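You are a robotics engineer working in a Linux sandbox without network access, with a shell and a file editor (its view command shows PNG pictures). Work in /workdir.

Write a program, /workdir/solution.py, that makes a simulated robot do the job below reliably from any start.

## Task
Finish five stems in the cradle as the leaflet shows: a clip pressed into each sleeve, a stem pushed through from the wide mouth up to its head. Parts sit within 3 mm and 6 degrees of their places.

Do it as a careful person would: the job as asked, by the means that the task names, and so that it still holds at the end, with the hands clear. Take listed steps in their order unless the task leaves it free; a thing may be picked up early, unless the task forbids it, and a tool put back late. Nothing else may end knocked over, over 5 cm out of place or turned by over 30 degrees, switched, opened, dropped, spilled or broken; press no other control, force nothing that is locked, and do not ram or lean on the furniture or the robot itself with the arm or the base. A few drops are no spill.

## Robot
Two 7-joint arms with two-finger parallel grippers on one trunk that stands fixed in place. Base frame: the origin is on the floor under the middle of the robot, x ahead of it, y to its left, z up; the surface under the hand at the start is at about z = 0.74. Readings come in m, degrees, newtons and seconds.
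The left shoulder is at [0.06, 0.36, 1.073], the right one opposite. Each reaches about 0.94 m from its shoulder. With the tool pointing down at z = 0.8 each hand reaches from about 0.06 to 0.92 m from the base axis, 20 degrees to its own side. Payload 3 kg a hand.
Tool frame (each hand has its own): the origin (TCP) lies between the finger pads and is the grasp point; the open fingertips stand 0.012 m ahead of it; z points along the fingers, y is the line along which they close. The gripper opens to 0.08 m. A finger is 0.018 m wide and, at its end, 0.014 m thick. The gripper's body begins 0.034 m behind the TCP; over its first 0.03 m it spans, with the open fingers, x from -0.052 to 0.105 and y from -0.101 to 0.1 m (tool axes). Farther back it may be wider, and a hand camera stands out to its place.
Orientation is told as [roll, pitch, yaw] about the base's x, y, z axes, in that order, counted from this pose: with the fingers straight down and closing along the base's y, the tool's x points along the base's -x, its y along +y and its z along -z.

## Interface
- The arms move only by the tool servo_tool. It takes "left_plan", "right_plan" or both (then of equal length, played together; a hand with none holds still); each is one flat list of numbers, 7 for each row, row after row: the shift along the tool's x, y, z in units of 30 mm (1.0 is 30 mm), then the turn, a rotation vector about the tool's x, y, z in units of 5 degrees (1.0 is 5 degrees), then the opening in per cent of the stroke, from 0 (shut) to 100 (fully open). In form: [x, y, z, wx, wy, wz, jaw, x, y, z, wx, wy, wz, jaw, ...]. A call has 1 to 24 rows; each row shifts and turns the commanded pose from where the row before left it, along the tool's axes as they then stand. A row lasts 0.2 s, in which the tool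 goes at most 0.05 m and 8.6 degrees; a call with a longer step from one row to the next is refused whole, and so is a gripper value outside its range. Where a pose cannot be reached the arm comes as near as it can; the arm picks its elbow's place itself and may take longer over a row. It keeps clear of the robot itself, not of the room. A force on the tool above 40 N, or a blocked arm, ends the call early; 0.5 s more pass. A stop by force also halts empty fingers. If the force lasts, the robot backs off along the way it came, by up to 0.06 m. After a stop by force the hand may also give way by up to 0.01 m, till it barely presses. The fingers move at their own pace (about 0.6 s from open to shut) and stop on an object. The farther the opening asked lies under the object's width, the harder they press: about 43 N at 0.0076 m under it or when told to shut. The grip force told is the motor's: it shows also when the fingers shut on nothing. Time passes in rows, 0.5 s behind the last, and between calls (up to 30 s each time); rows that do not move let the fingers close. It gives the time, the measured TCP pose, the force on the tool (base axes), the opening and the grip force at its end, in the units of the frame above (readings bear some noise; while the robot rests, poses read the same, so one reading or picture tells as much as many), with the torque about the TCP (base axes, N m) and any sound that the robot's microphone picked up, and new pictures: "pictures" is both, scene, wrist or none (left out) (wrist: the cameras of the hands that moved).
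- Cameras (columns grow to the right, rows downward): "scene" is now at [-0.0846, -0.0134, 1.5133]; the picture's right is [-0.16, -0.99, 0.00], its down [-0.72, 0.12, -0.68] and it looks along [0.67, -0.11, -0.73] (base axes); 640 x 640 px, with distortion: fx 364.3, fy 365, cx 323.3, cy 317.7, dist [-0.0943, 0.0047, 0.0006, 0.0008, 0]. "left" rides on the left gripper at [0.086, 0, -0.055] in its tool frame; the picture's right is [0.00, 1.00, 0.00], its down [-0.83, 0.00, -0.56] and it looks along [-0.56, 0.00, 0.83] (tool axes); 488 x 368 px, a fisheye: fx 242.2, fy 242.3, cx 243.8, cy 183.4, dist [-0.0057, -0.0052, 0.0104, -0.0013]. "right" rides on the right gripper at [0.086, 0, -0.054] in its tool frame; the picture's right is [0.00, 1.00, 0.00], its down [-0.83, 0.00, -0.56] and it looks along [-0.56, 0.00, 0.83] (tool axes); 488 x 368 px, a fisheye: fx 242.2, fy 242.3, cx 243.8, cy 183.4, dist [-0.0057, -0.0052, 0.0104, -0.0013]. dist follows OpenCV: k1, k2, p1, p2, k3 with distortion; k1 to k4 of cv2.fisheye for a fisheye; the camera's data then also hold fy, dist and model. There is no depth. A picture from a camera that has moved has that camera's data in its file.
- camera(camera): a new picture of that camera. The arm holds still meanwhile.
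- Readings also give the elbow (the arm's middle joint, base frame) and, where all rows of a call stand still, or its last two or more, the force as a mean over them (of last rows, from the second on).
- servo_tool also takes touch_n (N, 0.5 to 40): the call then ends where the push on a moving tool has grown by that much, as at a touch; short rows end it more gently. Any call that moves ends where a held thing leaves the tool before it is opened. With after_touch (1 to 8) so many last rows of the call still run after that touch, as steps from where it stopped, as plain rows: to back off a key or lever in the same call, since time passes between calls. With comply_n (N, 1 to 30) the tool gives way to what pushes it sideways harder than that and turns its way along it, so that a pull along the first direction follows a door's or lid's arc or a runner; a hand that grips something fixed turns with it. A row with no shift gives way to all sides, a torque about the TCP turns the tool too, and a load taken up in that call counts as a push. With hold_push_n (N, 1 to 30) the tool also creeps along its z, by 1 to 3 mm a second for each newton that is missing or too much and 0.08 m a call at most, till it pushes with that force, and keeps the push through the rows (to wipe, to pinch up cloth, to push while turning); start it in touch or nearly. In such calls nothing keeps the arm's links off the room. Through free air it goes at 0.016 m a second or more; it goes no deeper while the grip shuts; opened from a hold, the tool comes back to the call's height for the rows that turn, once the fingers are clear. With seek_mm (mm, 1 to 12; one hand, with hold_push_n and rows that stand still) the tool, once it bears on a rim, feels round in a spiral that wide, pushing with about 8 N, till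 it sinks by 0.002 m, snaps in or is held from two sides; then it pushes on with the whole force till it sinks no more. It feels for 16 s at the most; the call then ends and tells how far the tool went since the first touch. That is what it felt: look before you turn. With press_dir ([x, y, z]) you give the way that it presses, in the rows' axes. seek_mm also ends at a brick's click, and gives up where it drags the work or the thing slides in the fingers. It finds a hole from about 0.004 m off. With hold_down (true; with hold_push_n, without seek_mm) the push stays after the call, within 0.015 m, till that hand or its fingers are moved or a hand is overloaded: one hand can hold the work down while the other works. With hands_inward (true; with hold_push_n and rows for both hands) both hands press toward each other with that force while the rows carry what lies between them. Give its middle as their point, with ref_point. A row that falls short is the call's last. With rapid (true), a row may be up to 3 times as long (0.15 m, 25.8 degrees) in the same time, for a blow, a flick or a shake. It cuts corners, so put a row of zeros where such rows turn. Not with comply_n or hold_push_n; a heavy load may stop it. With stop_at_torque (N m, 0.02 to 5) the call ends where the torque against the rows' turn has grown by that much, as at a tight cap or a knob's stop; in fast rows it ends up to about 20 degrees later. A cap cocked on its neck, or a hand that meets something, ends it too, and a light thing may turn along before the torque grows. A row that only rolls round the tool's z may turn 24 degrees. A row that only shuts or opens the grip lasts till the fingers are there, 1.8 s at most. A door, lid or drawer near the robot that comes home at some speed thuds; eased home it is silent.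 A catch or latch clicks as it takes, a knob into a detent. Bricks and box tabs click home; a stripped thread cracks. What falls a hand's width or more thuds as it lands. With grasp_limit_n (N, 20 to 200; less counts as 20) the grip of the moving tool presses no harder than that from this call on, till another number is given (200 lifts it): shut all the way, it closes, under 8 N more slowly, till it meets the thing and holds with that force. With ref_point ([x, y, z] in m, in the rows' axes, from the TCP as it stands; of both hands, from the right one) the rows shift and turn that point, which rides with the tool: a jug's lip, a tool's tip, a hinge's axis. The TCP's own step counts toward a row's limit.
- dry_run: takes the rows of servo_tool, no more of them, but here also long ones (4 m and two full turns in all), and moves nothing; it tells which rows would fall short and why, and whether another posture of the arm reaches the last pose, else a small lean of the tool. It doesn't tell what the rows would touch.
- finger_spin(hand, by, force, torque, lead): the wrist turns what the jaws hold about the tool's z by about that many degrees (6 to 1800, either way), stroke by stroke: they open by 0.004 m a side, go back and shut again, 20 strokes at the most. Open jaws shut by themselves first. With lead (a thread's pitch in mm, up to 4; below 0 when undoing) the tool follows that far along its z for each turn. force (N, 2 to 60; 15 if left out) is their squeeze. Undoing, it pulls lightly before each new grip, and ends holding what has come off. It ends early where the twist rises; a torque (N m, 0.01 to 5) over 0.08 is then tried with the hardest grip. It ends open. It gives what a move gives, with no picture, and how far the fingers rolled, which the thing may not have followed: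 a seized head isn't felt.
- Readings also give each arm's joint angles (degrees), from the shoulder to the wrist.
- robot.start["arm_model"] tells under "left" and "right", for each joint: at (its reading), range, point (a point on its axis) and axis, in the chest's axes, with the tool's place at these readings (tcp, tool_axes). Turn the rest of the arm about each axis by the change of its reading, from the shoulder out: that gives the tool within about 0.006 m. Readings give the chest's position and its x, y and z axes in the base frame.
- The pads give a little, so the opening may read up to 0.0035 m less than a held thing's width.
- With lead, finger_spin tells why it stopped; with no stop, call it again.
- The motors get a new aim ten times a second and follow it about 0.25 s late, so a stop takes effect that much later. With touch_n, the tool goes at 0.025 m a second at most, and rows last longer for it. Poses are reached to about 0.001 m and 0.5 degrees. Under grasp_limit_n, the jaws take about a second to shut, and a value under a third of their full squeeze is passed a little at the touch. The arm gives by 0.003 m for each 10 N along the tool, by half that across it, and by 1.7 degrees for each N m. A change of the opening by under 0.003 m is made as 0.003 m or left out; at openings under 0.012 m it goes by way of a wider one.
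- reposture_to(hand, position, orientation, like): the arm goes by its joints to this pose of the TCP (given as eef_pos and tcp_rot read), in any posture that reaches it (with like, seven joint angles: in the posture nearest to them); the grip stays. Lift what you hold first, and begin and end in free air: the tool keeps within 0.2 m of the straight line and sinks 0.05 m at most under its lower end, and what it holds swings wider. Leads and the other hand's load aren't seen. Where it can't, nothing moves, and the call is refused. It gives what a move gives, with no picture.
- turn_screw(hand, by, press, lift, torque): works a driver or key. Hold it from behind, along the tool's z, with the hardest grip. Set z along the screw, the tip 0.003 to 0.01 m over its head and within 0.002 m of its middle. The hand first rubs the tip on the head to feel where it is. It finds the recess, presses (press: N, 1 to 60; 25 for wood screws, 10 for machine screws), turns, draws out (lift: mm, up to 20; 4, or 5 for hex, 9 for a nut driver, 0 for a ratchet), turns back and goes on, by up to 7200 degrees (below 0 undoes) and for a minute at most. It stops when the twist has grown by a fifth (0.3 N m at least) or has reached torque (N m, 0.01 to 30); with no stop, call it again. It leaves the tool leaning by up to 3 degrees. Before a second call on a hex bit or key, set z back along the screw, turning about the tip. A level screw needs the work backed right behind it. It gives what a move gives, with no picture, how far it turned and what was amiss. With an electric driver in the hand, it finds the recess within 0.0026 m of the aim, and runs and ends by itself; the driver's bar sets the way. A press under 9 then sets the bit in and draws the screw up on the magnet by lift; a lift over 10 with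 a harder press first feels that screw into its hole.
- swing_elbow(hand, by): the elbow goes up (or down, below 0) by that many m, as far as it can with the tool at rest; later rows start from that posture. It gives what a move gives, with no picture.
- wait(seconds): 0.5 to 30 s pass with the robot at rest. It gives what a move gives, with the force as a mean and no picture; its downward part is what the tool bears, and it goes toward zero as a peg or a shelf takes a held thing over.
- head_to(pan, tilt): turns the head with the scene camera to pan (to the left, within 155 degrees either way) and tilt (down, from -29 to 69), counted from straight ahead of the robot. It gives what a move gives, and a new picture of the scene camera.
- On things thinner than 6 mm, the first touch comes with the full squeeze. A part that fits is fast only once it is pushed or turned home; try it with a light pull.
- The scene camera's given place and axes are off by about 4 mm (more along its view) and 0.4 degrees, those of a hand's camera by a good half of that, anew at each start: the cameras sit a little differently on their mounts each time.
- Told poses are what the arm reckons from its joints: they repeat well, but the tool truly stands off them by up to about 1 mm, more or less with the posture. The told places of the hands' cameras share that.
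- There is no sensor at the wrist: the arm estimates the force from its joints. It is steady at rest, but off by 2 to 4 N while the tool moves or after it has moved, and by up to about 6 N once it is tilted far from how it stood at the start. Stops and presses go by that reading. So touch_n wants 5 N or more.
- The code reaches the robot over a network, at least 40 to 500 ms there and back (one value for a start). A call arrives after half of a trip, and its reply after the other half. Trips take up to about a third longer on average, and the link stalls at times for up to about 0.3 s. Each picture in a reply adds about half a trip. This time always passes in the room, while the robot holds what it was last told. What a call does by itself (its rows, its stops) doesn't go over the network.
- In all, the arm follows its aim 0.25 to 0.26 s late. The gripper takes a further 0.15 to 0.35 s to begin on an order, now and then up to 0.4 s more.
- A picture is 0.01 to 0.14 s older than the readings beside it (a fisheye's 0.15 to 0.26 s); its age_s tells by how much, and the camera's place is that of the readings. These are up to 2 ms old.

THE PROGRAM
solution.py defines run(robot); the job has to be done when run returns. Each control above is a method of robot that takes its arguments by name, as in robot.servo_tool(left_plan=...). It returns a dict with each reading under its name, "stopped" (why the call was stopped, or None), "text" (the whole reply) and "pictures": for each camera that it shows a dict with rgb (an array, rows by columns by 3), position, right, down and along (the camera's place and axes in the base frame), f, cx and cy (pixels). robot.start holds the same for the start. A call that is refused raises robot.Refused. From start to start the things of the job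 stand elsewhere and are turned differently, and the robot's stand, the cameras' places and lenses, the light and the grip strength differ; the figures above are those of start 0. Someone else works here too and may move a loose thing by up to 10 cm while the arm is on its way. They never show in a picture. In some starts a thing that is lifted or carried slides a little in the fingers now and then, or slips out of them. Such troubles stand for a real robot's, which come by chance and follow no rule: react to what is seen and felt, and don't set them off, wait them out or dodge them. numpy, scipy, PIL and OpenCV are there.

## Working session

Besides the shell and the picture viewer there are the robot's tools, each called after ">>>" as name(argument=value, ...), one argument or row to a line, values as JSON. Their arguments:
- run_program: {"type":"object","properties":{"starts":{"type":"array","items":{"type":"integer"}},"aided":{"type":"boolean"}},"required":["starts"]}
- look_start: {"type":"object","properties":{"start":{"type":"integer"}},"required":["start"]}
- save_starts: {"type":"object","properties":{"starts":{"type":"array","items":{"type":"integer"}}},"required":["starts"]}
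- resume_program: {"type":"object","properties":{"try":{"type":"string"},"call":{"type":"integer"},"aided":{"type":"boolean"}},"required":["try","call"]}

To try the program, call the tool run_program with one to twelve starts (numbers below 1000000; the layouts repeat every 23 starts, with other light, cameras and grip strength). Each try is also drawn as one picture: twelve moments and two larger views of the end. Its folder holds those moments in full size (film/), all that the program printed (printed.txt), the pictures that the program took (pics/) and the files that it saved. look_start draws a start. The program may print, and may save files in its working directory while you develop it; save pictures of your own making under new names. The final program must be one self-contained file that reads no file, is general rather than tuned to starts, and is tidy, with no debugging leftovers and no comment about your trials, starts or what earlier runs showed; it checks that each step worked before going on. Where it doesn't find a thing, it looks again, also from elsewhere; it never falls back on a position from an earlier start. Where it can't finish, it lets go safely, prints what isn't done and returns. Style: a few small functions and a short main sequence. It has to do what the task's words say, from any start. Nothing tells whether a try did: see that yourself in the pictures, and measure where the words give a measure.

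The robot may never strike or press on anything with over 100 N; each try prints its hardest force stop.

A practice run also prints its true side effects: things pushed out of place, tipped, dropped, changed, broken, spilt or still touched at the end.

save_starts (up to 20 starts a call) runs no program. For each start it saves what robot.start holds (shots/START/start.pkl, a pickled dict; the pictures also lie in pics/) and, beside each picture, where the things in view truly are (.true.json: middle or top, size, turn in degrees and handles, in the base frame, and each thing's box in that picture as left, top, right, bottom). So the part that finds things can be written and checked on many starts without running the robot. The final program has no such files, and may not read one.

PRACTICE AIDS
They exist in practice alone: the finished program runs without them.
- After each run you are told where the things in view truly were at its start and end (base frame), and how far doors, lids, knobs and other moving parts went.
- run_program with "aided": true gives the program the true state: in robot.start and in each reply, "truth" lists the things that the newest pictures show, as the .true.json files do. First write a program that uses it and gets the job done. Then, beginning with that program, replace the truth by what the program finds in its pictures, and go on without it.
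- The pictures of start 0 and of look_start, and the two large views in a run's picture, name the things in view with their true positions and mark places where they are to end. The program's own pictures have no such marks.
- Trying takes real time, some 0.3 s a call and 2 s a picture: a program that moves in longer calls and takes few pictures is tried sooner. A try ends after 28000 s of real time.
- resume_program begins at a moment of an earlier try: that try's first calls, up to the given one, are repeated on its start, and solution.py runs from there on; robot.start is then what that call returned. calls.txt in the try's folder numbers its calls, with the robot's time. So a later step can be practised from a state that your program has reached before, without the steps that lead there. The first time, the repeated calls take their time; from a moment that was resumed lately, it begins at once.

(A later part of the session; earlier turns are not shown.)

```bash
cd /workdir; ls; cat build.sh; wc -l src/*.py; cat src/a_geometry.py src/b_vision.py
```

```text
build.sh
calib_dev.py
calib_dev2.py
calib_dev3.py
dev.py
exp_head.py
geo.py
lib0.py
lib1.py
mkcp.py
mont.py
pics
runs
shots
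solution.py
src
start0
t1.py
t10.py
t11.py
t12.py
t13.py
t14.py
t2.py
t3.py
t4.py
t5.py
t6.py
t7.py
t8.py
t9.py
t_cal.py
tmp
tv.py
up.py
#!/bin/bash
# build.sh [dev files...]
cd /workdir; cat src/a_geometry.py src/b_vision.py src/c_find.py src/d_arms.py src/e_plan.py src/f_job.py $(ls src/g_*.py src/h_*.py 2>/dev/null) "$@" > solution.py; python -c "import solution" && wc -l solution.py
   83 src/a_geometry.py
  135 src/b_vision.py
  127 src/base.py
  127 src/base_old.py
  229 src/c_find.py
  113 src/d_arms.py
  184 src/e_plan.py
   91 src/f_job.py
  165 src/g_steps.py
   45 src/survey_exp.py
   17 src/x1.py
   14 src/x2.py
   10 src/x3.py
   80 src/z_dev.py
 1420 total
import itertools
from dataclasses import dataclass, replace

import cv2
import numpy as np
from scipy.ndimage import distance_transform_edt, maximum_filter, minimum_filter
from scipy.spatial.transform import Rotation

UP = np.array([0.0, 0.0, 1.0])
FINGERS_DOWN = np.diag([-1.0, 1.0, -1.0])
TABLE = 740.0


# ---------------------------------------------------------------- geometry

def turn(axes, angles):
    return Rotation.from_euler(axes, angles, degrees=True).as_matrix()


def attitude(angles):
    """Tool axes for (yaw, lean, roll). A positive lean raises the camera's side of the hand."""
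    return turn('ZXY', np.asarray(angles, float)[..., [0, 2, 1]]) @ FINGERS_DOWN


def wrap(angle):
    return (angle + 180) % 360 - 180


def bearing(vector):
    return np.degrees(np.arctan2(vector[..., 1], vector[..., 0]))


def heading(yaw):
    return np.stack([np.cos(np.radians(yaw)), np.sin(np.radians(yaw)), np.zeros_like(yaw)], axis=-1)


def apart(a, b):
    """The distance between places as seen from above."""
    return np.linalg.norm(np.subtract(a, b)[..., :2], axis=-1)


def grid(*ranges):
    """Every combination of the values, one in each row."""
    return np.array(list(itertools.product(*ranges)), float)


def rod(start, end, radius):
    """The corners of a cylinder along x."""
    ring = [heading(a)[:2] * radius for a in range(0, 360, 20)]
    return np.array([[x, y, z] for x in (start, end) for y, z in ring])


@dataclass(eq=False)
class Thing:
    """A part or fixture: where its origin is, and where its x axis points."""
    kind: str
    p: np.ndarray
    yaw: float
    score: float = 0.0

    def at(self, points):
        return self.p + np.asarray(points, float) @ turn('z', self.yaw).T

    def local(self, points):
        return (points - self.p) @ turn('z', self.yaw)


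# ---------------------------------------------------------------- the parts and the cradle

SHAPES = {
    'sleeve': [rod(-34, -8, 8), rod(-8, 34, 7.4), grid((-5.5, 9.5), (-5.5, 5.5), (0, 8.5))]
              + [grid((x - 0.9, x + 0.9), (-11.5, 11.5), (-1.5, 0.5)) for x in (-8.4, 10.6, 15.2)],
    'clip': [grid((-5.8, 5.8), (-3.8, 3.8), (-2.5, 2.5))],
    'clip face down': [grid((-5.8, 5.8), (-3.8, 3.8), (-2.5, 2.5))],
    'clip on its side': [grid((-5.8, 5.8), (-2.5, 2.5), (-3.8, 3.8))],
    'stem': [grid((0, 15), (-5.75, 5.75), (-4, 4)), rod(15, 26, 4), rod(26, 203, 3.25)],
    'shaft': [rod(-60, 60, 3.25)],
    'bar': [grid((-90, 90), (-18, 18), (0, 4)), grid((-90, 90), (-5, 5), (0, 12))],
}
STRIP = (38.0, 112.5)
CRADLE_BLOCKS = [((-116, 116), (-41, 149), 8), ((-113, 113), (-38, 38), 30), ((-113, 113), (112.5, 132), 27),
                 ((-107, 107), (-33, -22), 38), ((-107, 107), (22, 33), 38)]
MAP_X, MAP_Y = np.arange(400, 1060), np.arange(-660, 700)


# ---------------------------------------------------------------- pictures

PAD_BIAS = np.array([3.05, -0.03, -2.01])


def finger_solids(gap):
    """Pads and links of both fingers, in the tool's axes."""
    sections = [(12, 0, 14), (-6, 0, 15), (-20, 12, 28), (-34, 12, 28)]
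    rings = [grid((-9, 9), (gap / 2 + inner, gap / 2 + outer), [z]) for z, inner, outer in sections]
    return [np.vstack(pair) * [1, side, 1] for pair in zip(rings, rings[1:]) for side in (1, -1)]


def sample(image, pixels):
    flat = np.asarray(pixels, np.float32).reshape(-1, pixels.shape[-2], 2)
    values = cv2.remap(image, flat, None, cv2.INTER_LINEAR, borderMode=cv2.BORDER_REPLICATE)
    return values.reshape(pixels.shape[:-1] + image.shape[2:])


def blur(image, sigma):
    return cv2.GaussianBlur(image, (0, 0), sigma)


def camera_pose(picture):
    return np.array(picture['position']) * 1000, np.array([picture[key] for key in ('right', 'down', 'along')])


class View:
    """A hand camera's picture, with the pose of the hand that took it."""

    def __init__(self, picture, hand):
        self.picture, self.hand = picture, hand
        given_place, self.axes = camera_pose(picture)
        self.tool_axes, self.gap = self.axes.T @ hand.camera_axes, hand.gap
        self.tcp = given_place - self.tool_axes @ hand.camera_place
        self.place = given_place + self.tool_axes @ hand.camera_offset
        self.focal = np.array([picture['f'], picture['fy']])
        self.centre = np.array([picture['cx'], picture['cy']])
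        self.lens = np.r_[picture['dist'][::-1], 1.0]
        self.colour = np.log(blur(picture['rgb'].astype(np.float32), 0.5) + 10)
        self.light = self.colour.max(axis=2)
        self.warmth = self.colour[..., 0] - self.colour[..., 2]
        self.unblack = self.light + 0.6 * np.abs(self.warmth - 0.1)
        self.free = self.free_of_hand()

    def project(self, points):
        d = (points - self.place) @ self.axes.T
        radius = np.hypot(d[..., 0], d[..., 1]) + 1e-9
        angle = np.arctan2(radius, d[..., 2])
        scale = angle * np.polyval(self.lens, angle ** 2) / radius
        return d[..., :2] * scale[..., None] * self.focal + self.centre

    def from_tool(self, points):
        return self.tcp + points @ self.tool_axes.T

    def free_of_hand(self):
        mask = np.zeros(self.light.shape, np.uint8)
        cv2.circle(mask, self.centre.astype(int).tolist(), int(self.focal[0]), 1, -1)
        mask[[0, -1]] = 0
        body = [grid((-21, 21), (y, y + 20), (-34, -60)) for y in range(-100, 100, 20)]
        for solid in finger_solids(self.gap) + body:
            hull = cv2.convexHull(self.project(self.from_tool(solid)).round().astype(np.int32))
            cv2.fillConvexPoly(mask, hull, 0)
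        return cv2.erode(mask, np.ones((3, 3)))

    def shows(self, points):
        return sample(self.free, self.project(points)) > 0

    def outline(self, solids, spacing):
        """Visible points on the outline of convex solids, and the outward normals in the picture."""
        pixels = [self.project(solid).astype(np.float32) for solid in solids]
        hulls = [cv2.convexHull(corners, returnPoints=False).ravel() for corners in pixels]
        points, normals = [], []
        for solid, corners, hull in zip(solids, pixels, hulls):
            for a, b in zip(hull, np.roll(hull, -1)):
                count = max(round(np.linalg.norm(solid[b] - solid[a]) / spacing), 1)
                along = corners[b] - corners[a]
                if np.linalg.norm(along) > 0.8:
                    points += list(solid[a] + np.outer((np.arange(count) + 0.5) / count, solid[b] - solid[a]))
                    normals += [np.array([along[1], -along[0]]) / np.linalg.norm(along)] * count
        points, normals = np.array(points), np.array(normals)
        beside = self.project(points) + normals
        keep = self.shows(points)
        for corners, hull in zip(pixels, hulls):
            keep &= [cv2.pointPolygonTest(corners[hull], pixel, False) < 0 for pixel in beside.tolist()]
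        return points[keep], normals[keep]

    def align(self, image, points, normals, motions, reach):
        """How far along each motion the edges fit the image's outward rises best, and how well."""
        if len(points) < 6:
            return np.zeros(len(motions)), 0.0
        motions = np.array([np.broadcast_to(motion, points.shape) for motion in motions])
        per_pixel = 1 / np.linalg.norm(self.project(points + motions) - self.project(points), axis=2).mean(axis=1)
        counts = np.ceil(np.divide(reach, 1.5 * per_pixel))
        stages = [(grid(*[np.arange(-n, n + 1) for n in counts]) * 1.5, 1.2, 1.8)]
        stages += [(grid(*[range(-2, 3) if n else [0] for n in counts]) * step, 0.6, 1.1) for step in (0.6, 0.25, 0.1)]
        best = np.zeros(len(motions))
        for steps, sigma, width in stages:
            trials, smooth = best + steps * per_pixel, blur(image, sigma)
            pixels = self.project(points + np.tensordot(trials, motions, 1))
            rise = sample(smooth, pixels + normals * width) - sample(smooth, pixels - normals * width)
            scores = np.tanh(rise / 0.6).mean(axis=1)
            best = trials[scores.argmax()]
        return best, scores.max()

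    def slide(self, image, thing, points, normals, reach):
        """The thing, shifted and turned on its level to where its edges fit best."""
        motions = [heading(thing.yaw), heading(thing.yaw + 90), np.cross(UP, points - thing.p) * np.pi / 180]
        (x, y, spin), score = self.align(image, points, normals, motions, reach)
        return replace(thing, p=thing.at([x, y, 0]), yaw=wrap(thing.yaw + spin), score=score)

    def fit(self, thing, reach, image=None):
        """Fits the outline of a thing that is lower in the image than its ground: by default, blacker."""
        solids = [thing.at(solid) for solid in SHAPES[thing.kind]]
        return self.slide(self.unblack if image is None else image, thing, *self.outline(solids, 1.0), reach)


def camera_offset(view):
    """How far the camera sits from its given place, from the edges of the open pads."""
    points, outward = [], []
    for side in (1, -1):
        edges = [((8, 8.1, -5), (7.9, 8.1, 9.9), (0, 1, 0)), ((-8, 6.9, -5), (8, 6.7, -5), (0, 1, 0)),
                 ((-8, 1, -5), (-8, 6.9, -5), (0, 0, -1)), ((7.9, 2, 9.9), (7.9, 8.1, 9.9), (0, 0, 1))]
        for start, end, away in edges:
            line = (np.linspace(start, end, 16)[2:-2] + [0, view.gap / 2, 0]) * [1, side, 1]
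            pixels = view.project(view.from_tool(line))
            normal = np.gradient(pixels, axis=0)[:, ::-1] * [1, -1]
            beyond = view.project(view.from_tool(line + np.multiply(away, [1, side, 1]) * 0.1)) - pixels
            normal *= np.sign((normal * beyond).sum(axis=1, keepdims=True))
            points.append(line + PAD_BIAS)
            outward.append(normal / np.linalg.norm(normal, axis=1, keepdims=True))
    shift, score = view.align(view.light, view.from_tool(np.vstack(points)), np.vstack(outward),
                              view.tool_axes.T, [7, 6, 7])
    return -shift, score
```

```bash
cd /workdir; cat src/c_find.py src/d_arms.py
```

```text
# ---------------------------------------------------------------- finding things

def level(xs, ys, z):
    return np.stack(np.broadcast_arrays(xs[:, None], ys[None, :], z), axis=-1).astype(float)


def from_above(view, image, places):
    """The image's values at these places, and which of them the camera sees steeply enough."""
    pixels = view.project(places)
    steep = apart(places, view.place) < 1.3 * (view.place[2] - places[..., 2])
    return sample(image, pixels), (sample(view.free, pixels) > 0) & steep


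def around(view, z):
    return level(*[np.arange(middle - 240, middle + 240, 2.0) for middle in view.place[:2]], z)


def shifted(image, by):
    return cv2.warpAffine(image, np.float32([[1, 0, -by[1]], [0, 1, -by[0]]]), image.shape[::-1],
                          borderMode=cv2.BORDER_REPLICATE)


def peaks(strength, valid, spacing, least):
    found = np.argwhere((strength == maximum_filter(strength, spacing)) & (strength > least) & valid)
    return sorted(map(tuple, found), key=lambda cell: -strength[cell])


def dark_lines(image, length, flank, step):
    """For each cell: how much darker than both its flanks a line through it is, and its direction."""
    yaws, answers = np.arange(0, 180, step), []
    for yaw in yaws:
        kernel = np.zeros((length + 1, length + 1), np.uint8)
        ends = [(8 * length * (1 + side * heading(yaw)[1::-1])).astype(int).tolist() for side in (1, -1)]
        cv2.line(kernel, *ends, 255, 1, cv2.LINE_AA, 4)
        line = cv2.filter2D(image, -1, kernel / kernel.sum())
        answers.append(np.minimum(*[shifted(line, heading(yaw + side) * flank) for side in (90, -90)]) - line)
    return np.max(answers, axis=0), yaws[np.argmax(answers, axis=0)]


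def dark_spots(image, radius):
    """For each cell: how much darker it is than most of a ring round it."""
    ring = np.sort([shifted(image, heading(yaw) * radius) for yaw in np.arange(0, 360, 22.5)], axis=0)
    return ring[2] - image


def share_of_views(views, warmth):
    """The cells of the table's map that most views show to be cooler in colour than this."""
    cool, seen = 0, 0
    for view in views:
        image, valid = from_above(view, view.warmth, level(MAP_X, MAP_Y, TABLE + 4))
        cool, seen = cool + (valid & (image < warmth)), seen + valid
    return cv2.morphologyEx(np.uint8(cool > 0.4 * seen), cv2.MORPH_CLOSE, np.ones((7, 7)))


def spot_cradle(views):
    """The cradle's rough place, from the broad blue strip between its seats and its rest bar."""
    blue = cv2.morphologyEx(share_of_views(views, -0.2), cv2.MORPH_OPEN, np.ones((25, 25)))
    for contour in cv2.findContours(blue, cv2.RETR_EXTERNAL, cv2.CHAIN_APPROX_NONE)[0]:
        (column, row), sides, angle = cv2.minAreaRect(contour)
        if 200 < max(sides) < 260 and 48 < min(sides) < 120:
            strip = Thing('cradle', np.array([MAP_X[0] + row, MAP_Y[0] + column, TABLE]), (45 - angle) % 90 - 45)
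            return replace(strip, p=strip.at([0, -np.mean(STRIP), 0]))
    return None


def fit_cradle(view, cradle):
    """Fits the edges of the blue strip; the camera has to be above the strip."""
    for reach in ([10, 12, 3], [2, 2, 1]):
        strip = cradle.at(grid((-116, 116), STRIP, [8]))
        cradle = view.slide(view.warmth, cradle, *view.outline([strip], 3.0), reach)
    return cradle


def fit_stem(view, stem, reach):
    """Fits a stem's outline; the head's edges are taken closer together, so that they count."""
    head, neck, shaft = [stem.at(solid) for solid in SHAPES['stem']]
    points, normals = view.outline([head, neck, shaft], 0.7)
    keep = (stem.local(points)[:, 0] < 27) | (np.arange(len(points)) % 6 == 0)
    return view.slide(-view.colour[..., 1], stem, points[keep], normals[keep], reach)


def find_stems(view):
    """The stems that lie on the table or on their rest; a stem's origin is the back of its head."""
    places = around(view, TABLE + 15)
    dim, valid = from_above(view, blur(-view.colour[..., 1], 1.0), places)
    yellow = np.abs(from_above(view, blur(view.warmth, 1.0), places)[0] - 0.42) < 0.28
    strength, yaws = dark_lines(np.where(valid, dim, np.median(dim)), 70, 4, 2.5)
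    stems = []
    for cell in peaks(strength, valid & yellow, 9, 0.35):
        if not any(covers(stem, places[cell]) for stem in stems):
            line = view.fit(Thing('shaft', places[cell], yaws[cell]), [0, 3, 3], -view.colour[..., 1])
            ways = [Thing('stem', line.at([-105 * side, 0, 0]), line.yaw + 90 - 90 * side) for side in (1, -1)]
            stem = fit_stem(view, max((fit_stem(view, way, [70, 0, 0]) for way in ways), key=score_of), [3, 2, 1])
            if stem.score > 0.52 and view.shows(stem.at(grid((-5, 20, 60), [0], [0]))).all():
                stems.append(stem)
    return stems


def find_bar(view):
    """The white bar that may lie among the parts."""
    places = around(view, TABLE + 4)
    image, valid = from_above(view, view.warmth, places)
    strength, yaws = dark_lines(blur(image, 3.0), 80, 13, 6)
    bars = [view.fit(Thing('bar', places[cell] * [1, 1, 0] + TABLE * UP, yaws[cell]), [14, 6, 4], view.warmth)
            for cell in peaks(strength, valid & (np.abs(image - 0.1) < 0.3), 31, 0.25)]
    return [bar for bar in bars if bar.score > 0.3 and view.shows(bar.at(grid((-80, 80), [0], [0]))).all()]


def read_clip(view, seen, yaw):
    """Fits a clip in a close picture. Face up, it shows a dark recess away from its roller's end."""
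    flat, upright = [max((view.fit(Thing(kind, seen.p + rise * UP, yaw + spin), [2, 2, 15]) for spin in range(-75, 90, 30)),
                         key=score_of) for kind, rise in (('clip', 0), ('clip on its side', 1.3))]
    behind, ahead, rails = [np.median(sample(view.light, view.project(flat.at(grid(xs, ys, [2]))))) for xs, ys in (
        ((-3, -2.5, -2, -1.5), (-1.2, 0, 1.2)), ((1.5, 2, 2.5, 3), (-1.2, 0, 1.2)), (range(-3, 4), (-2.9, 2.9)))]
    if abs(np.median(sample(view.warmth, view.project(flat.at(grid(range(-4, 5), (-2, 0, 2), [2]))))) - 0.1) > 0.27:
        return replace(flat, score=0)
    if min(rails - min(ahead, behind), abs(ahead - behind)) > 0.15:
        return flat if behind < ahead else replace(flat, yaw=wrap(flat.yaw + 180))
    return max(replace(flat, kind='clip face down'), upright, key=score_of)


def covers(part, p):
    corners = np.vstack(SHAPES[part.kind])[:, :2]
    return ((corners.min(axis=0) - 5 < part.local(p)[:2]) & (part.local(p)[:2] < corners.max(axis=0) + 5)).all()


def score_of(thing):
    return thing.score


def cell_of(points):
    return (np.clip(points[..., 0] - MAP_X[0] + 0.5, 0, len(MAP_X) - 1).astype(int),
            np.clip(points[..., 1] - MAP_Y[0] + 0.5, 0, len(MAP_Y) - 1).astype(int))


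def paint(heights, corners):
    """Raises a height map to the top of a convex solid."""
    hull = cv2.convexHull(np.int32(cell_of(corners)[::-1]).T.copy())
    mask = cv2.fillConvexPoly(np.zeros(heights.shape, np.uint8), hull, 1)
    heights[mask > 0] = np.maximum(heights[mask > 0], corners[:, 2].max())


class Bench:
    """What is known of the table: the cradle, the leaflet behind it and the loose things."""

    def __init__(self):
        self.cradle, self.things, self.seated = None, [], []
        self.fixed = np.full((len(MAP_X), len(MAP_Y)), TABLE, np.float32)
        self.leaflet = self.fixed + np.float32(60 + 1.75 * np.maximum(MAP_X - 900, 0))[:, None]
        self.in_the_way = self.fixed

    def place_cradle(self, cradle, views):
        self.cradle, self.fixed = cradle, np.full_like(self.fixed, TABLE)
        for xs, ys, top in CRADLE_BLOCKS:
            paint(self.fixed, cradle.at(grid(xs, ys, [top])))
        self.in_the_way = maximum_filter(np.where(self.fixed > TABLE + 8, self.fixed + 10, 0), 3)
        pale = share_of_views(views, 0.36) * (maximum_filter(self.fixed, 15) == TABLE)
        pale[MAP_X < cradle.p[0] + 90] = 0
        behind = np.maximum.accumulate(cv2.morphologyEx(pale, cv2.MORPH_OPEN, np.ones((31, 61))), axis=0)
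        behind[MAP_X > cradle.p[0] + 200] = 1
        self.leaflet = np.float32(TABLE + 1.75 * np.cumsum(maximum_filter(behind, (9, 21)), axis=0))

    def seats(self):
        """Where the sleeves belong, the farthest first."""
        return [Thing('sleeve', self.cradle.at([x, 0, 35]), self.cradle.yaw + 90) for x in (90, 45, 0, -45, -90)]

    def floor(self, points):
        return self.fixed[cell_of(points)]

    def open_to(self, view, points):
        """Which points are on the table, and not hidden by the cradle or what is seated in it."""
        rays = [points + (view.place - points) * rise / (view.place[2] - points[..., 2:]) for rise in (0, 10, 20, 30)]
        x, y = np.moveaxis(self.cradle.local(points)[..., :2], -1, 0)
        return (np.all([self.in_the_way[cell_of(ray)] < ray[..., 2] for ray in rays], axis=0)
                & (self.leaflet[cell_of(points)] == TABLE) & (x > -247) & (y > -420) & (y < 480))

    def resting(self, view, kind, p, yaw):
        """The part that is seen in the direction of p, lying on the table or on the cradle's plate."""
        z = min(self.floor(p), TABLE + 8) - SHAPES[kind][0][:, 2].min()
        return Thing(kind, view.place + (p - view.place) * (view.place[2] - z) / (view.place[2] - p[2]), yaw)

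    def dark_parts(self, view):
        """The sleeves and clips that a picture from above shows."""
        places = around(view, TABLE + 5)
        image, valid = from_above(view, blur(view.unblack, 1.0), places)
        tint = 1.5 * np.maximum(np.abs(from_above(view, blur(view.warmth, 1.0), places)[0] - 0.1) - 0.2, 0)
        valid = minimum_filter(valid, 5) & self.open_to(view, places)
        found = []
        strength, yaws = dark_lines(blur(image, 1.5), 30, 9, 10)
        for cell in peaks(strength - tint, valid, 15, 0.7):
            rough = view.fit(self.resting(view, 'sleeve', places[cell], yaws[cell]), [14, 5, 10])
            sleeve = max((view.fit(replace(rough, yaw=rough.yaw + flip), [3, 2, 4]) for flip in (0, 180)), key=score_of)
            if sleeve.score > 0.45 and not any(covers(other, sleeve.p) for other in found):
                found.append(sleeve)
        strength = dark_spots(blur(image, 0.7), 5.5) - tint
        for cell in peaks(strength, valid, 7, 0.55):
            clip = replace(self.resting(view, 'clip', places[cell], 0), score=strength[cell] / 2.5)
            if not any(covers(other, clip.p) for other in found):
                found.append(clip)
        return found

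    def loose(self, kind):
        return [thing for thing in self.things if thing.kind.startswith(kind)]

    def note(self, sightings):
        """Each sighting takes the place of what was thought to lie there."""
        for new in sorted(sightings, key=score_of):
            middle = new.at(np.vstack(SHAPES[new.kind]).mean(axis=0))
            self.things = [old for old in self.things if old.kind[:4] != new.kind[:4] or not covers(old, middle)] + [new]
        self.things = [thing for thing in self.things if thing.kind != 'clip'
                       or not any(covers(sleeve, thing.p) for sleeve in self.loose('sleeve'))]

    def heights(self, without=None):
        """The height of everything that a hand could run into."""
        heights = np.maximum(self.fixed, self.leaflet)
        for thing in self.things + self.seated:
            for solid in SHAPES[thing.kind] * (thing is not without):
                paint(heights, thing.at(solid))
        return heights

    def free_spots(self, part):
        """Places on the table with room to set this part down and take it again."""
        spots = grid(np.arange(570, 780, 20), self.cradle.p[1] + np.arange(-120, 390, 20), [TABLE])
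        room = distance_transform_edt(self.heights(part) == TABLE)[cell_of(spots)]
        spots, room = spots[room > 22 + SHAPES[part.kind][0].max()], room[room > 22 + SHAPES[part.kind][0].max()]
        effort = apart(spots, [600, 100, 0]) - 4 * np.minimum(room, 60)
        return spots[np.argsort(effort)] - SHAPES[part.kind][0][:, 2].min() * UP


# ---------------------------------------------------------------- the arms

class Hand:
    """One arm. Rows are relative, so the commanded pose (aim, angles) is kept here."""

    def __init__(self, robot, name):
        self.robot, self.name = robot, name
        self.side = 1 if name == 'left' else -1
        self.shoulder = 1000 * np.add(robot.start['chest position'], robot.start['arm_model'][name]['point'][0])
        self.snaps = 0
        self.read(robot.start)
        self.sync()
        self.jaw = self.gap
        place, axes = camera_pose(robot.start['pictures'][name])
        self.camera_place, self.camera_axes = self.axes.T @ (place - self.p), axes @ self.axes
        self.camera_offset = np.zeros(3)

    def read(self, reply):
        self.p = np.array(reply[self.name + '_eef_pos']) * 1000
        self.axes = turn('xyz', reply[self.name + '_tcp_rot']) @ FINGERS_DOWN
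        self.gap = reply[self.name + '_finger_gap'] * 1000
        self.twist = reply[self.name + '_joint angles'][6]
        self.snaps += reply['text'].count('snap')

    def measured_angles(self):
        yaw, roll, lean = Rotation.from_matrix(self.axes @ FINGERS_DOWN).as_euler('ZXY', degrees=True)
        rough = bearing(self.p - self.shoulder) + self.side * self.twist
        return np.array([rough + wrap(yaw - rough), lean, roll])

    def sync(self):
        self.aim, self.angles = self.p, self.measured_angles()

    def reach(self, p, angles):
        """Whether the arm is long enough and its wrist turns far enough; and the yaw as the wrist counts it."""
        along = attitude(angles)[..., 2]
        to_wrist = p - 207 * along - self.shoulder
        span = np.hypot((to_wrist * along).sum(axis=-1), np.linalg.norm(np.cross(to_wrist, along), axis=-1) - 88)
        twist = wrap(self.side * (bearing(to_wrist) - np.asarray(angles)[..., 0]) - 45) + 45
        return (span > 330) & (span < 715) & (np.abs(twist - 45) < 140), bearing(to_wrist) - self.side * twist

    def rows(self, way, step, swing):
        """Servo rows through a list of (place, angles), from the commanded pose on."""
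        rows, p, angles = [], self.aim, self.angles
        for goal, goal_angles in way:
            count = int(np.ceil(max(np.linalg.norm(goal - p) / step, np.linalg.norm(goal_angles - angles) / swing, 1)))
            for next_p, next_angles in zip(np.linspace(p, goal, count + 1)[1:], np.linspace(angles, goal_angles, count + 1)[1:]):
                axes = attitude(angles)
                spin = Rotation.from_matrix(axes.T @ attitude(next_angles)).as_rotvec(degrees=True)
                rows.append(np.r_[axes.T @ (next_p - p) / 30, spin / 5, np.clip(self.jaw / 0.8, 0, 100)])
                p, angles = next_p, next_angles
        return rows

    def follow(self, way, jaw=None, step=45, swing=8, rest=0, **options):
        """Moves through the poses; False if the move was stopped."""
        self.jaw = self.jaw if jaw is None else jaw
        rows = self.rows(way + way[-1:] * rest, step, swing)
        for first in range(0, len(rows), 24):
            reply = self.robot.servo_tool(**{self.name + '_plan': np.ravel(rows[first:first + 24]).tolist()}, **options)
            self.read(reply)
            if reply['stopped'] or 'out of reach' in reply['text']:
                self.sync()
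                return False
        self.aim, self.angles = way[-1]
        return True

    def go(self, p, angles=None, **options):
        return self.follow([(p, self.angles if angles is None else angles)], **options)

    def rise(self, by, **options):
        return self.go(self.aim + by * UP, **options)

    def grip(self, jaw, **options):
        return self.go(self.aim, jaw=jaw, **options)

    def settle(self, p, within):
        """Moves to p nearby, and corrects the aim till the hand is measured to stand there."""
        if np.linalg.norm(p - self.p) > 2:
            self.go(p, rest=1)
        for _ in range(4):
            if np.abs(p - self.p).max() < within or not self.go(self.aim + 0.7 * (p - self.p), rest=1):
                break

    def lower(self, p):
        """Lowers the hand to p; False if it touched something on the way."""
        self.settle(np.r_[p[:2], self.p[2]], 0.9)
        for height in (p[2] + 9, p[2]):
            if self.p[2] > height + 1 and not self.rise(height - self.p[2], touch_n=6):
                return self.p[2] < p[2] + 2
            self.settle(np.r_[p[:2], min(height, self.p[2] + 2)], 0.7)
        return True

    def press(self):
        """Presses down with a growing force till something snaps, and eases off again."""
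        start, aim, snaps = self.p, self.aim, self.snaps
        down = 0.15 * heading(bearing(self.shoulder - start)) - UP
        for depth in (5, 3, 3, 3, 3):
            if self.snaps == snaps:
                self.go(self.aim + depth * down + (start - self.p) * [0.6, 0.6, 0], step=1.7)
        self.go(aim, step=5, rest=1)
        return self.snaps > snaps

    def let_go(self):
        self.grip(min(self.gap + 13, 80))
        self.rise(20, step=10)

    def holds(self):
        return self.jaw == 0 and self.gap > 3

    def look(self):
        self.go(self.aim, rest=1)
        return View(self.robot.camera(camera=self.name)['pictures'][self.name], self)
```

```bash
cd /workdir; cat src/e_plan.py src/f_job.py
```

```text
# ---------------------------------------------------------------- planning

def hand_model():
    """Points on the underside of the shut hand, and how far each moves with the opening."""
    across = np.linspace(-1, 1, 15)
    fingers = np.vstack([grid(xs, across * outer, [z]) for xs, outer, z in (
        ((-8.7, 0, 8.7), 14, 12), ((-8.7, 8.7), 14, 4), ((-8.7, 8.7), 15, -6), ((-8.7, 8.7), 28, -20))])
    body = np.vstack([grid((-21, 0, 21), np.linspace(-100, 100, 23), [-33.5]), grid((-32, 32), across * 100, [-70]),
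                      grid((-52, -36), (-16, 0, 16), (-39, -77)), grid((74, 90, 107), (-20, -7, 7, 20), (-46, -79)),
                      grid((-50, 50), (-30, 0, 30), (-105, -200))])
    spread = np.r_[np.resize(across / 2, len(fingers)), np.zeros(len(body))]
    return np.vstack([fingers, body]), np.outer(spread, [0, 1, 0])


HAND_POINTS, HAND_SPREAD = hand_model()


def hand_points(p, angles, opening):
    return p[..., None, :] + (HAND_POINTS + np.multiply.outer(opening, HAND_SPREAD)) @ np.swapaxes(attitude(angles), -1, -2)


def grasp_table(middle, angles, opening, cost, lies=0, square=False):
    """Hand poses in a part's frame, with the pads' lowest edge across `middle`.

    `lies` is the hand's yaw to the part once the jaws have turned it; a square grasp holds it by its ends.
    """
    corner = np.array([0, 0, 12]) + np.outer(np.sign(angles[:, 1]), [-8.7, 0, 0])
    lift = np.abs(np.sin(np.radians(angles[:, 2]))) * (opening / 2 + 14)
    table = np.recarray(len(angles), [('tcp', float, 3), ('angles', float, 3), ('opening', float), ('cost', float),
                                      ('lies', float), ('square', bool)])
    table.tcp = middle + np.outer(lift, UP) - np.einsum('nij,nj->ni', attitude(angles), corner)
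    table.angles, table.opening, table.cost, table.lies, table.square = angles, opening, cost, lies, square
    return table


def patch_shift(lean, depth):
    """A leaning pad touches a part in a triangle: how far behind that its lowest corner is."""
    return np.sign(lean) * np.minimum(0.67 * depth / np.tan(np.radians(2 * np.abs(lean) + 1e-6)), 2 + depth / 2.2)


def sleeve_grasps():
    """By the ends, or across the barrel; an askew sleeve turns between the jaws."""
    leans = (0, 15, 25, 35, 45, -15)
    yaw, lean, x, z = grid((90, -90), leans, (0, -3, 3), (-3, 1.5)).T
    middle = heading(yaw) * patch_shift(lean, 8 - z)[:, None] + np.c_[x, 0 * x, z]
    ends = grasp_table(middle, np.c_[yaw, lean, 0 * yaw], 80.0, abs(lean - 27) / 20 + abs(x) / 2 + (z + 3) / 3,
                       yaw, (lean > 20) & (x == 0))
    lies, askew, lean, x = grid((0, 180), range(-45, 46, 15), leans, (-21, 26)).T
    middle = heading(lies + askew) * patch_shift(lean, 7)[:, None] + np.c_[x, 0 * x, 0 * x - 4.5]
    sides = grasp_table(middle, np.c_[lies + askew, lean, 0 * lean], 28 + 0.7 * abs(askew),
                        2 + abs(askew) / 15 + abs(lean - 20) / 20, lies)
    return np.concatenate([ends, sides]).view(np.recarray)


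def clip_grasps(kind):
    """Besides the square grasps: askew ones, ones by an edge, and ones in which a finger sweeps the clip along."""
    length, _, height = 2 * SHAPES[kind][0].max(axis=0)
    yaw, lean, roll, aside, sweep = grid(range(-180, 180, 15), (0, 10, 20, 25, 30, 35, 45, -15), (0, -4, 4),
                                         range(-2, 3), (0, -3, 3, -16, 16, -28, 28)).T
    lies = np.round(yaw / 90) * 90
    square = (abs(yaw) == 90) & (lean >= 20) & (roll == 0) & (aside == 0) & (sweep == 0)
    cost = abs(yaw - lies) / 20 + abs(sweep) / 8 + abs(aside) / 2 + abs(roll) / 2 + abs(lean - 22) / 30
    depth = height - np.where(square, 2.3, 1.0)
    shift = patch_shift(lean, depth) + aside * np.where(lean == 0, 4.2, 2)
    middle = heading(yaw) * shift[:, None] + heading(yaw + 90) * sweep[:, None] + np.outer(height / 2 - depth, UP)
    opening = length + 7 + abs(yaw - lies) / 20 + 2 * np.maximum(abs(sweep) - 1, 0)
    return grasp_table(middle, np.c_[yaw, lean, roll], opening, cost, lies, square)[(roll == 0) | (abs(sweep) < 4)]


def presses():
    """Poses of the shut hand in which its lowest point is at the origin."""
    yaw, lean, roll, along = grid(range(-180, 180, 15), (0, 10, 20, 30, 40, -15), range(-16, 17, 8), (-1, 0, 1)).T
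    middle = heading(yaw + 90) * (14 * np.sign(roll) + 10 * along)[:, None]
    cost = abs(roll) / 6 + abs(along) + abs(lean) / 20
    return grasp_table(middle, np.c_[yaw, lean, roll], 0.0, cost)[(roll == 0) | (along == 0)]


def tip_grasps(kind, lean, shift):
    """A clip that is taken by its ends at one lean and let go at the other falls on its next face."""
    yaw = np.array([90.0] if 'side' in kind else [90.0, -90.0])
    middle = heading(yaw) * shift + (0.6 + SHAPES[kind][0][:, 2].min()) * UP
    return grasp_table(middle, np.c_[yaw, 0 * yaw + lean, 0 * yaw], 19.0, 0, yaw)


GRASPS = {kind: clip_grasps(kind) if 'clip' in kind else sleeve_grasps() for kind in SHAPES if kind[:4] in ('clip', 'slee')}
PRESSES = presses()


def pose_on(part, grasp):
    return part.at(grasp.tcp), grasp.angles + [part.yaw, 0, 0]


@dataclass(eq=False)
class Move:
    """A way to bring a part to a goal: the hand, its grasp, and its poses at both ends."""
    cost: float
    hand: Hand
    grasp: np.record
    part: Thing
    goal: Thing
    start: tuple
    end: tuple


def cost_of(move):
    return move.cost


class Room:
    """The free space above the table. After failures, doubt makes the choice among grasps vary."""

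    def __init__(self, heights, doubt=0):
        self.doubt = doubt
        margins = (1, 2, 4, 7, 12)
        grown = [maximum_filter(heights, 2 * margin + 1) for margin in margins]
        self.maps = [tops + (margin - 1) / 2 * (tops > TABLE + 20) for tops, margin in zip(grown, margins)]

    def leeway(self, points):
        """How many of the five ever wider margins round each set of points are free."""
        cells = cell_of(points)
        return sum((heights[cells] < points[..., 2]).all(axis=-1) for heights in self.maps)

    def cost(self, hand, p, angles, opening):
        """What the hand risks in each of the poses: infinite if it is blocked or out of reach."""
        cost = np.full(len(p), np.inf)
        near = np.flatnonzero(hand.reach(p, angles)[0])
        for some in np.array_split(near, len(near) // 1000 + 1) * (len(near) > 0):
            leeway = self.leeway(hand_points(p[some], angles[some], np.broadcast_to(opening, len(p))[some]))
            cost[some] = np.array([np.inf, 6, 3, 1.2, 0.4, 0])[leeway]
        return cost

    def cheapest(self, hands, part, *stages):
        """The best move of a part. Each stage is a table of grasps and the place where the hand takes them up."""
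        moves = []
        for hand in hands:
            cost = stages[0][0].cost + self.doubt * np.random.random(len(stages[0][0]))
            for grasps, place in stages:
                left = np.isfinite(cost)
                if left.any():
                    cost[left] += self.cost(hand, *pose_on(place, grasps[left]), grasps.opening[left])
            best = cost.argmin()
            start, end = [pose_on(place, grasps[best]) for grasps, place in (stages[0], stages[-1])]
            moves.append(Move(cost[best], hand, stages[0][0][best], part, stages[-1][1], start, end))
        return min(moves, key=cost_of)

    def straight(self, hands, part, goals):
        """The best move that finishes with a part: to a goal, the first ones rather, or else over on its next face."""
        if part.kind not in ('sleeve', 'clip'):
            move = self.cheapest(hands, part, (tip_grasps(part.kind, -22, -7), part), (tip_grasps(part.kind, 47, 6), part))
            return replace(move, goal=replace(part, kind='clip on its side', yaw=move.end[1][0] - 90))
        square = GRASPS[part.kind][GRASPS[part.kind].square]
        moves = [self.cheapest(hands, part, (square, part), (square, replace(goal, p=goal.p + 30 * UP))) for goal in goals]
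        moves = [replace(move, goal=goal, end=pose_on(goal, move.grasp)) for move, goal in zip(moves, goals)]
        return min(moves, key=lambda move: move.cost + goals.index(move.goal))

    def aside(self, hands, part, goals, spots):
        """The best move to a free spot from which the part can go straight on."""
        pick = self.cheapest(hands[:1], part, (GRASPS[part.kind], part))
        moves = []
        for spot, yaw in itertools.product(spots if pick.cost < np.inf else [], range(0, 360, 30)):
            p, angles = pose_on(Thing(part.kind, spot, yaw + pick.grasp.lies - pick.grasp.angles[0]), pick.grasp)
            risk = self.cost(pick.hand, p[None], angles[None], pick.grasp.opening)[0]
            if risk < 2:
                goal = Thing(part.kind, spot, yaw)
                onward = min(self.straight(hands, goal, goals).cost, 6)
                moves.append(replace(pick, cost=pick.cost + risk + onward, goal=goal, end=(p, angles)))
        return min(moves, key=cost_of, default=replace(pick, cost=np.inf))

    def drag(self, hands, part):
        """The best way to slide a clip under a fingertip to where it can be gripped."""
        top, plain = SHAPES[part.kind][0][:, 2].max() * UP, GRASPS[part.kind][GRASPS[part.kind].cost < 1.5]
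        moves = []
        for length, way in grid((20, 35, 50, 75, 100), range(0, 360, 15)):
            path = part.p + np.outer(np.linspace(0, length, 13), heading(way))
            floor = self.maps[1][cell_of(path)]
            goal = replace(part, p=np.r_[path[-1, :2], floor[-1]] + top)
            if floor[2:].max() < part.p[2]:
                onward = self.cheapest(hands, goal, (plain, goal)).cost + length / 30 + (part.p[2] - goal.p[2]) / 4
                if onward < min([9] + [move.cost for move in moves]):
                    move = self.cheapest(hands, part, *[(PRESSES, replace(part, p=p + top)) for p in path[::4]])
                    moves.append(replace(move, cost=move.cost + onward, goal=goal))
        return moves


# ---------------------------------------------------------------- moving about

CRUISE = TABLE + 62


class Unfinished(Exception):
    """A step of the job cannot be done."""


class Mishap(Exception):
    """A part was lost on the way, or would not go in."""


class Rig:
    """Both hands and the bench that they work on."""

    def __init__(self, robot):
        self.left, self.right = self.hands = [Hand(robot, 'left'), Hand(robot, 'right')]
        self.bench = Bench()

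    def room(self, without=None):
        return Room(self.bench.heights(without))

    def glide(self, hand, p, angles, **options):
        """Takes the hand up, over everything on the table and clear of the leaflet, to a pose at or above p."""
        room, way = self.room(), []
        angles = np.r_[hand.reach(p, angles)[1], angles[1:]]
        count = int(max(np.linalg.norm(p - hand.aim) / 38, np.linalg.norm(angles - hand.angles) / 7.8)) + 2
        for index, pose in enumerate(np.linspace(np.r_[hand.aim, hand.angles], np.r_[p, angles], count)):
            q, turned = pose[:3], pose[3:]
            q[2] += max(CRUISE - hand_points(q, turned, hand.jaw)[:, 2].min(), 0)
            inward = q + np.outer(np.arange(0, 200, 4) * (0 < index < count - 1), heading(bearing(hand.shoulder - q)))
            way.append((inward[np.argmax(room.cost(hand, inward, np.tile(turned, (50, 1)), 80) < 1)], turned))
        return hand.follow(way[:1] + way, rest=1, **options)

    def park(self, hand):
        p = np.array([480.0, 540 * hand.side, 1020])
        if apart(hand.aim, p) > 50:
            twist = np.clip(hand.side * (bearing(p - hand.shoulder) - hand.angles[0]), -80, 170)
            self.glide(hand, p, np.array([bearing(p - hand.shoulder) - hand.side * twist, 0, 0]))

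    def travel(self, hand, p, angles, **options):
        self.park(self.left if hand is self.right else self.right)
        return self.glide(hand, p, angles, **options)

    def carry(self, hand, p, angles):
        if not self.travel(hand, p, angles) or not hand.holds():
            raise Mishap

    def look_down(self, p, heights, hands=None):
        """A picture from straight above p, from as near the first of the heights as there is room for."""
        yaw, lean, height = grid(range(-180, 180, 15), (0, 10, 20, 30), heights).T
        angles, room, options = np.c_[yaw, lean, 0 * yaw], self.room(), []
        for hand in hands or self.hands:
            cameras = p + np.outer(height, UP) - heading(yaw) * (0.1 * height * (lean == 0))[:, None]
            poses = cameras - attitude(angles) @ hand.camera_place
            cost = (2 * room.cost(hand, poses, angles, 80) + abs(height - heights[0]) / 15 + abs(lean - 18) / 30
                    + abs(hand.reach(poses, angles)[1] - hand.angles[0]) / 120 + apart(hand.aim, p) / 300)
            options.append((cost.min(), hand, poses[cost.argmin()], angles[cost.argmin()]))
        cost, hand, pose, angles = min(options, key=lambda option: option[0])
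        if cost == np.inf:
            return None
        if self.travel(hand, pose, angles, jaw=80) and pose[2] < hand.aim[2]:
            hand.go(pose, touch_n=8)
        return hand.look()

    def sweep(self, shift, height):
        """Pictures of the whole work area."""
        stops = [(self.right, 625, -270), (self.right, 830, -270), (self.right, 830, -70), (self.right, 625, -70),
                 (self.left, 625, 390), (self.left, 830, 390), (self.left, 830, 170), (self.left, 625, 170)]
        views = [self.look_down(np.array([x, y, TABLE]) + shift, [height, height + 40], [hand]) for hand, x, y in stops]
        return [view for view in views if view]

    def note_all(self, views):
        self.bench.note([thing for view in views
                         for thing in self.bench.dark_parts(view) + find_stems(view) + find_bar(view)])

    def survey(self):
        """Calibrates the hand cameras, and finds the cradle and the parts."""
        views = self.sweep(np.zeros(3), 230)
        for hand in self.hands:
            hand.camera_offset = np.median([camera_offset(view)[0] for view in views if view.hand is hand], axis=0)
        views = [View(view.picture, view.hand) for view in views]
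        cradle = spot_cradle(views) or spot_cradle(views + self.sweep(np.array([-40, 90, 0]), 280))
        if not cradle:
            raise Unfinished('the cradle was not found')
        view = self.look_down(cradle.at([0, np.mean(STRIP), 0]), [190, 230])
        self.bench.place_cradle(fit_cradle(view, cradle), views)
        self.note_all(views + [view])
```

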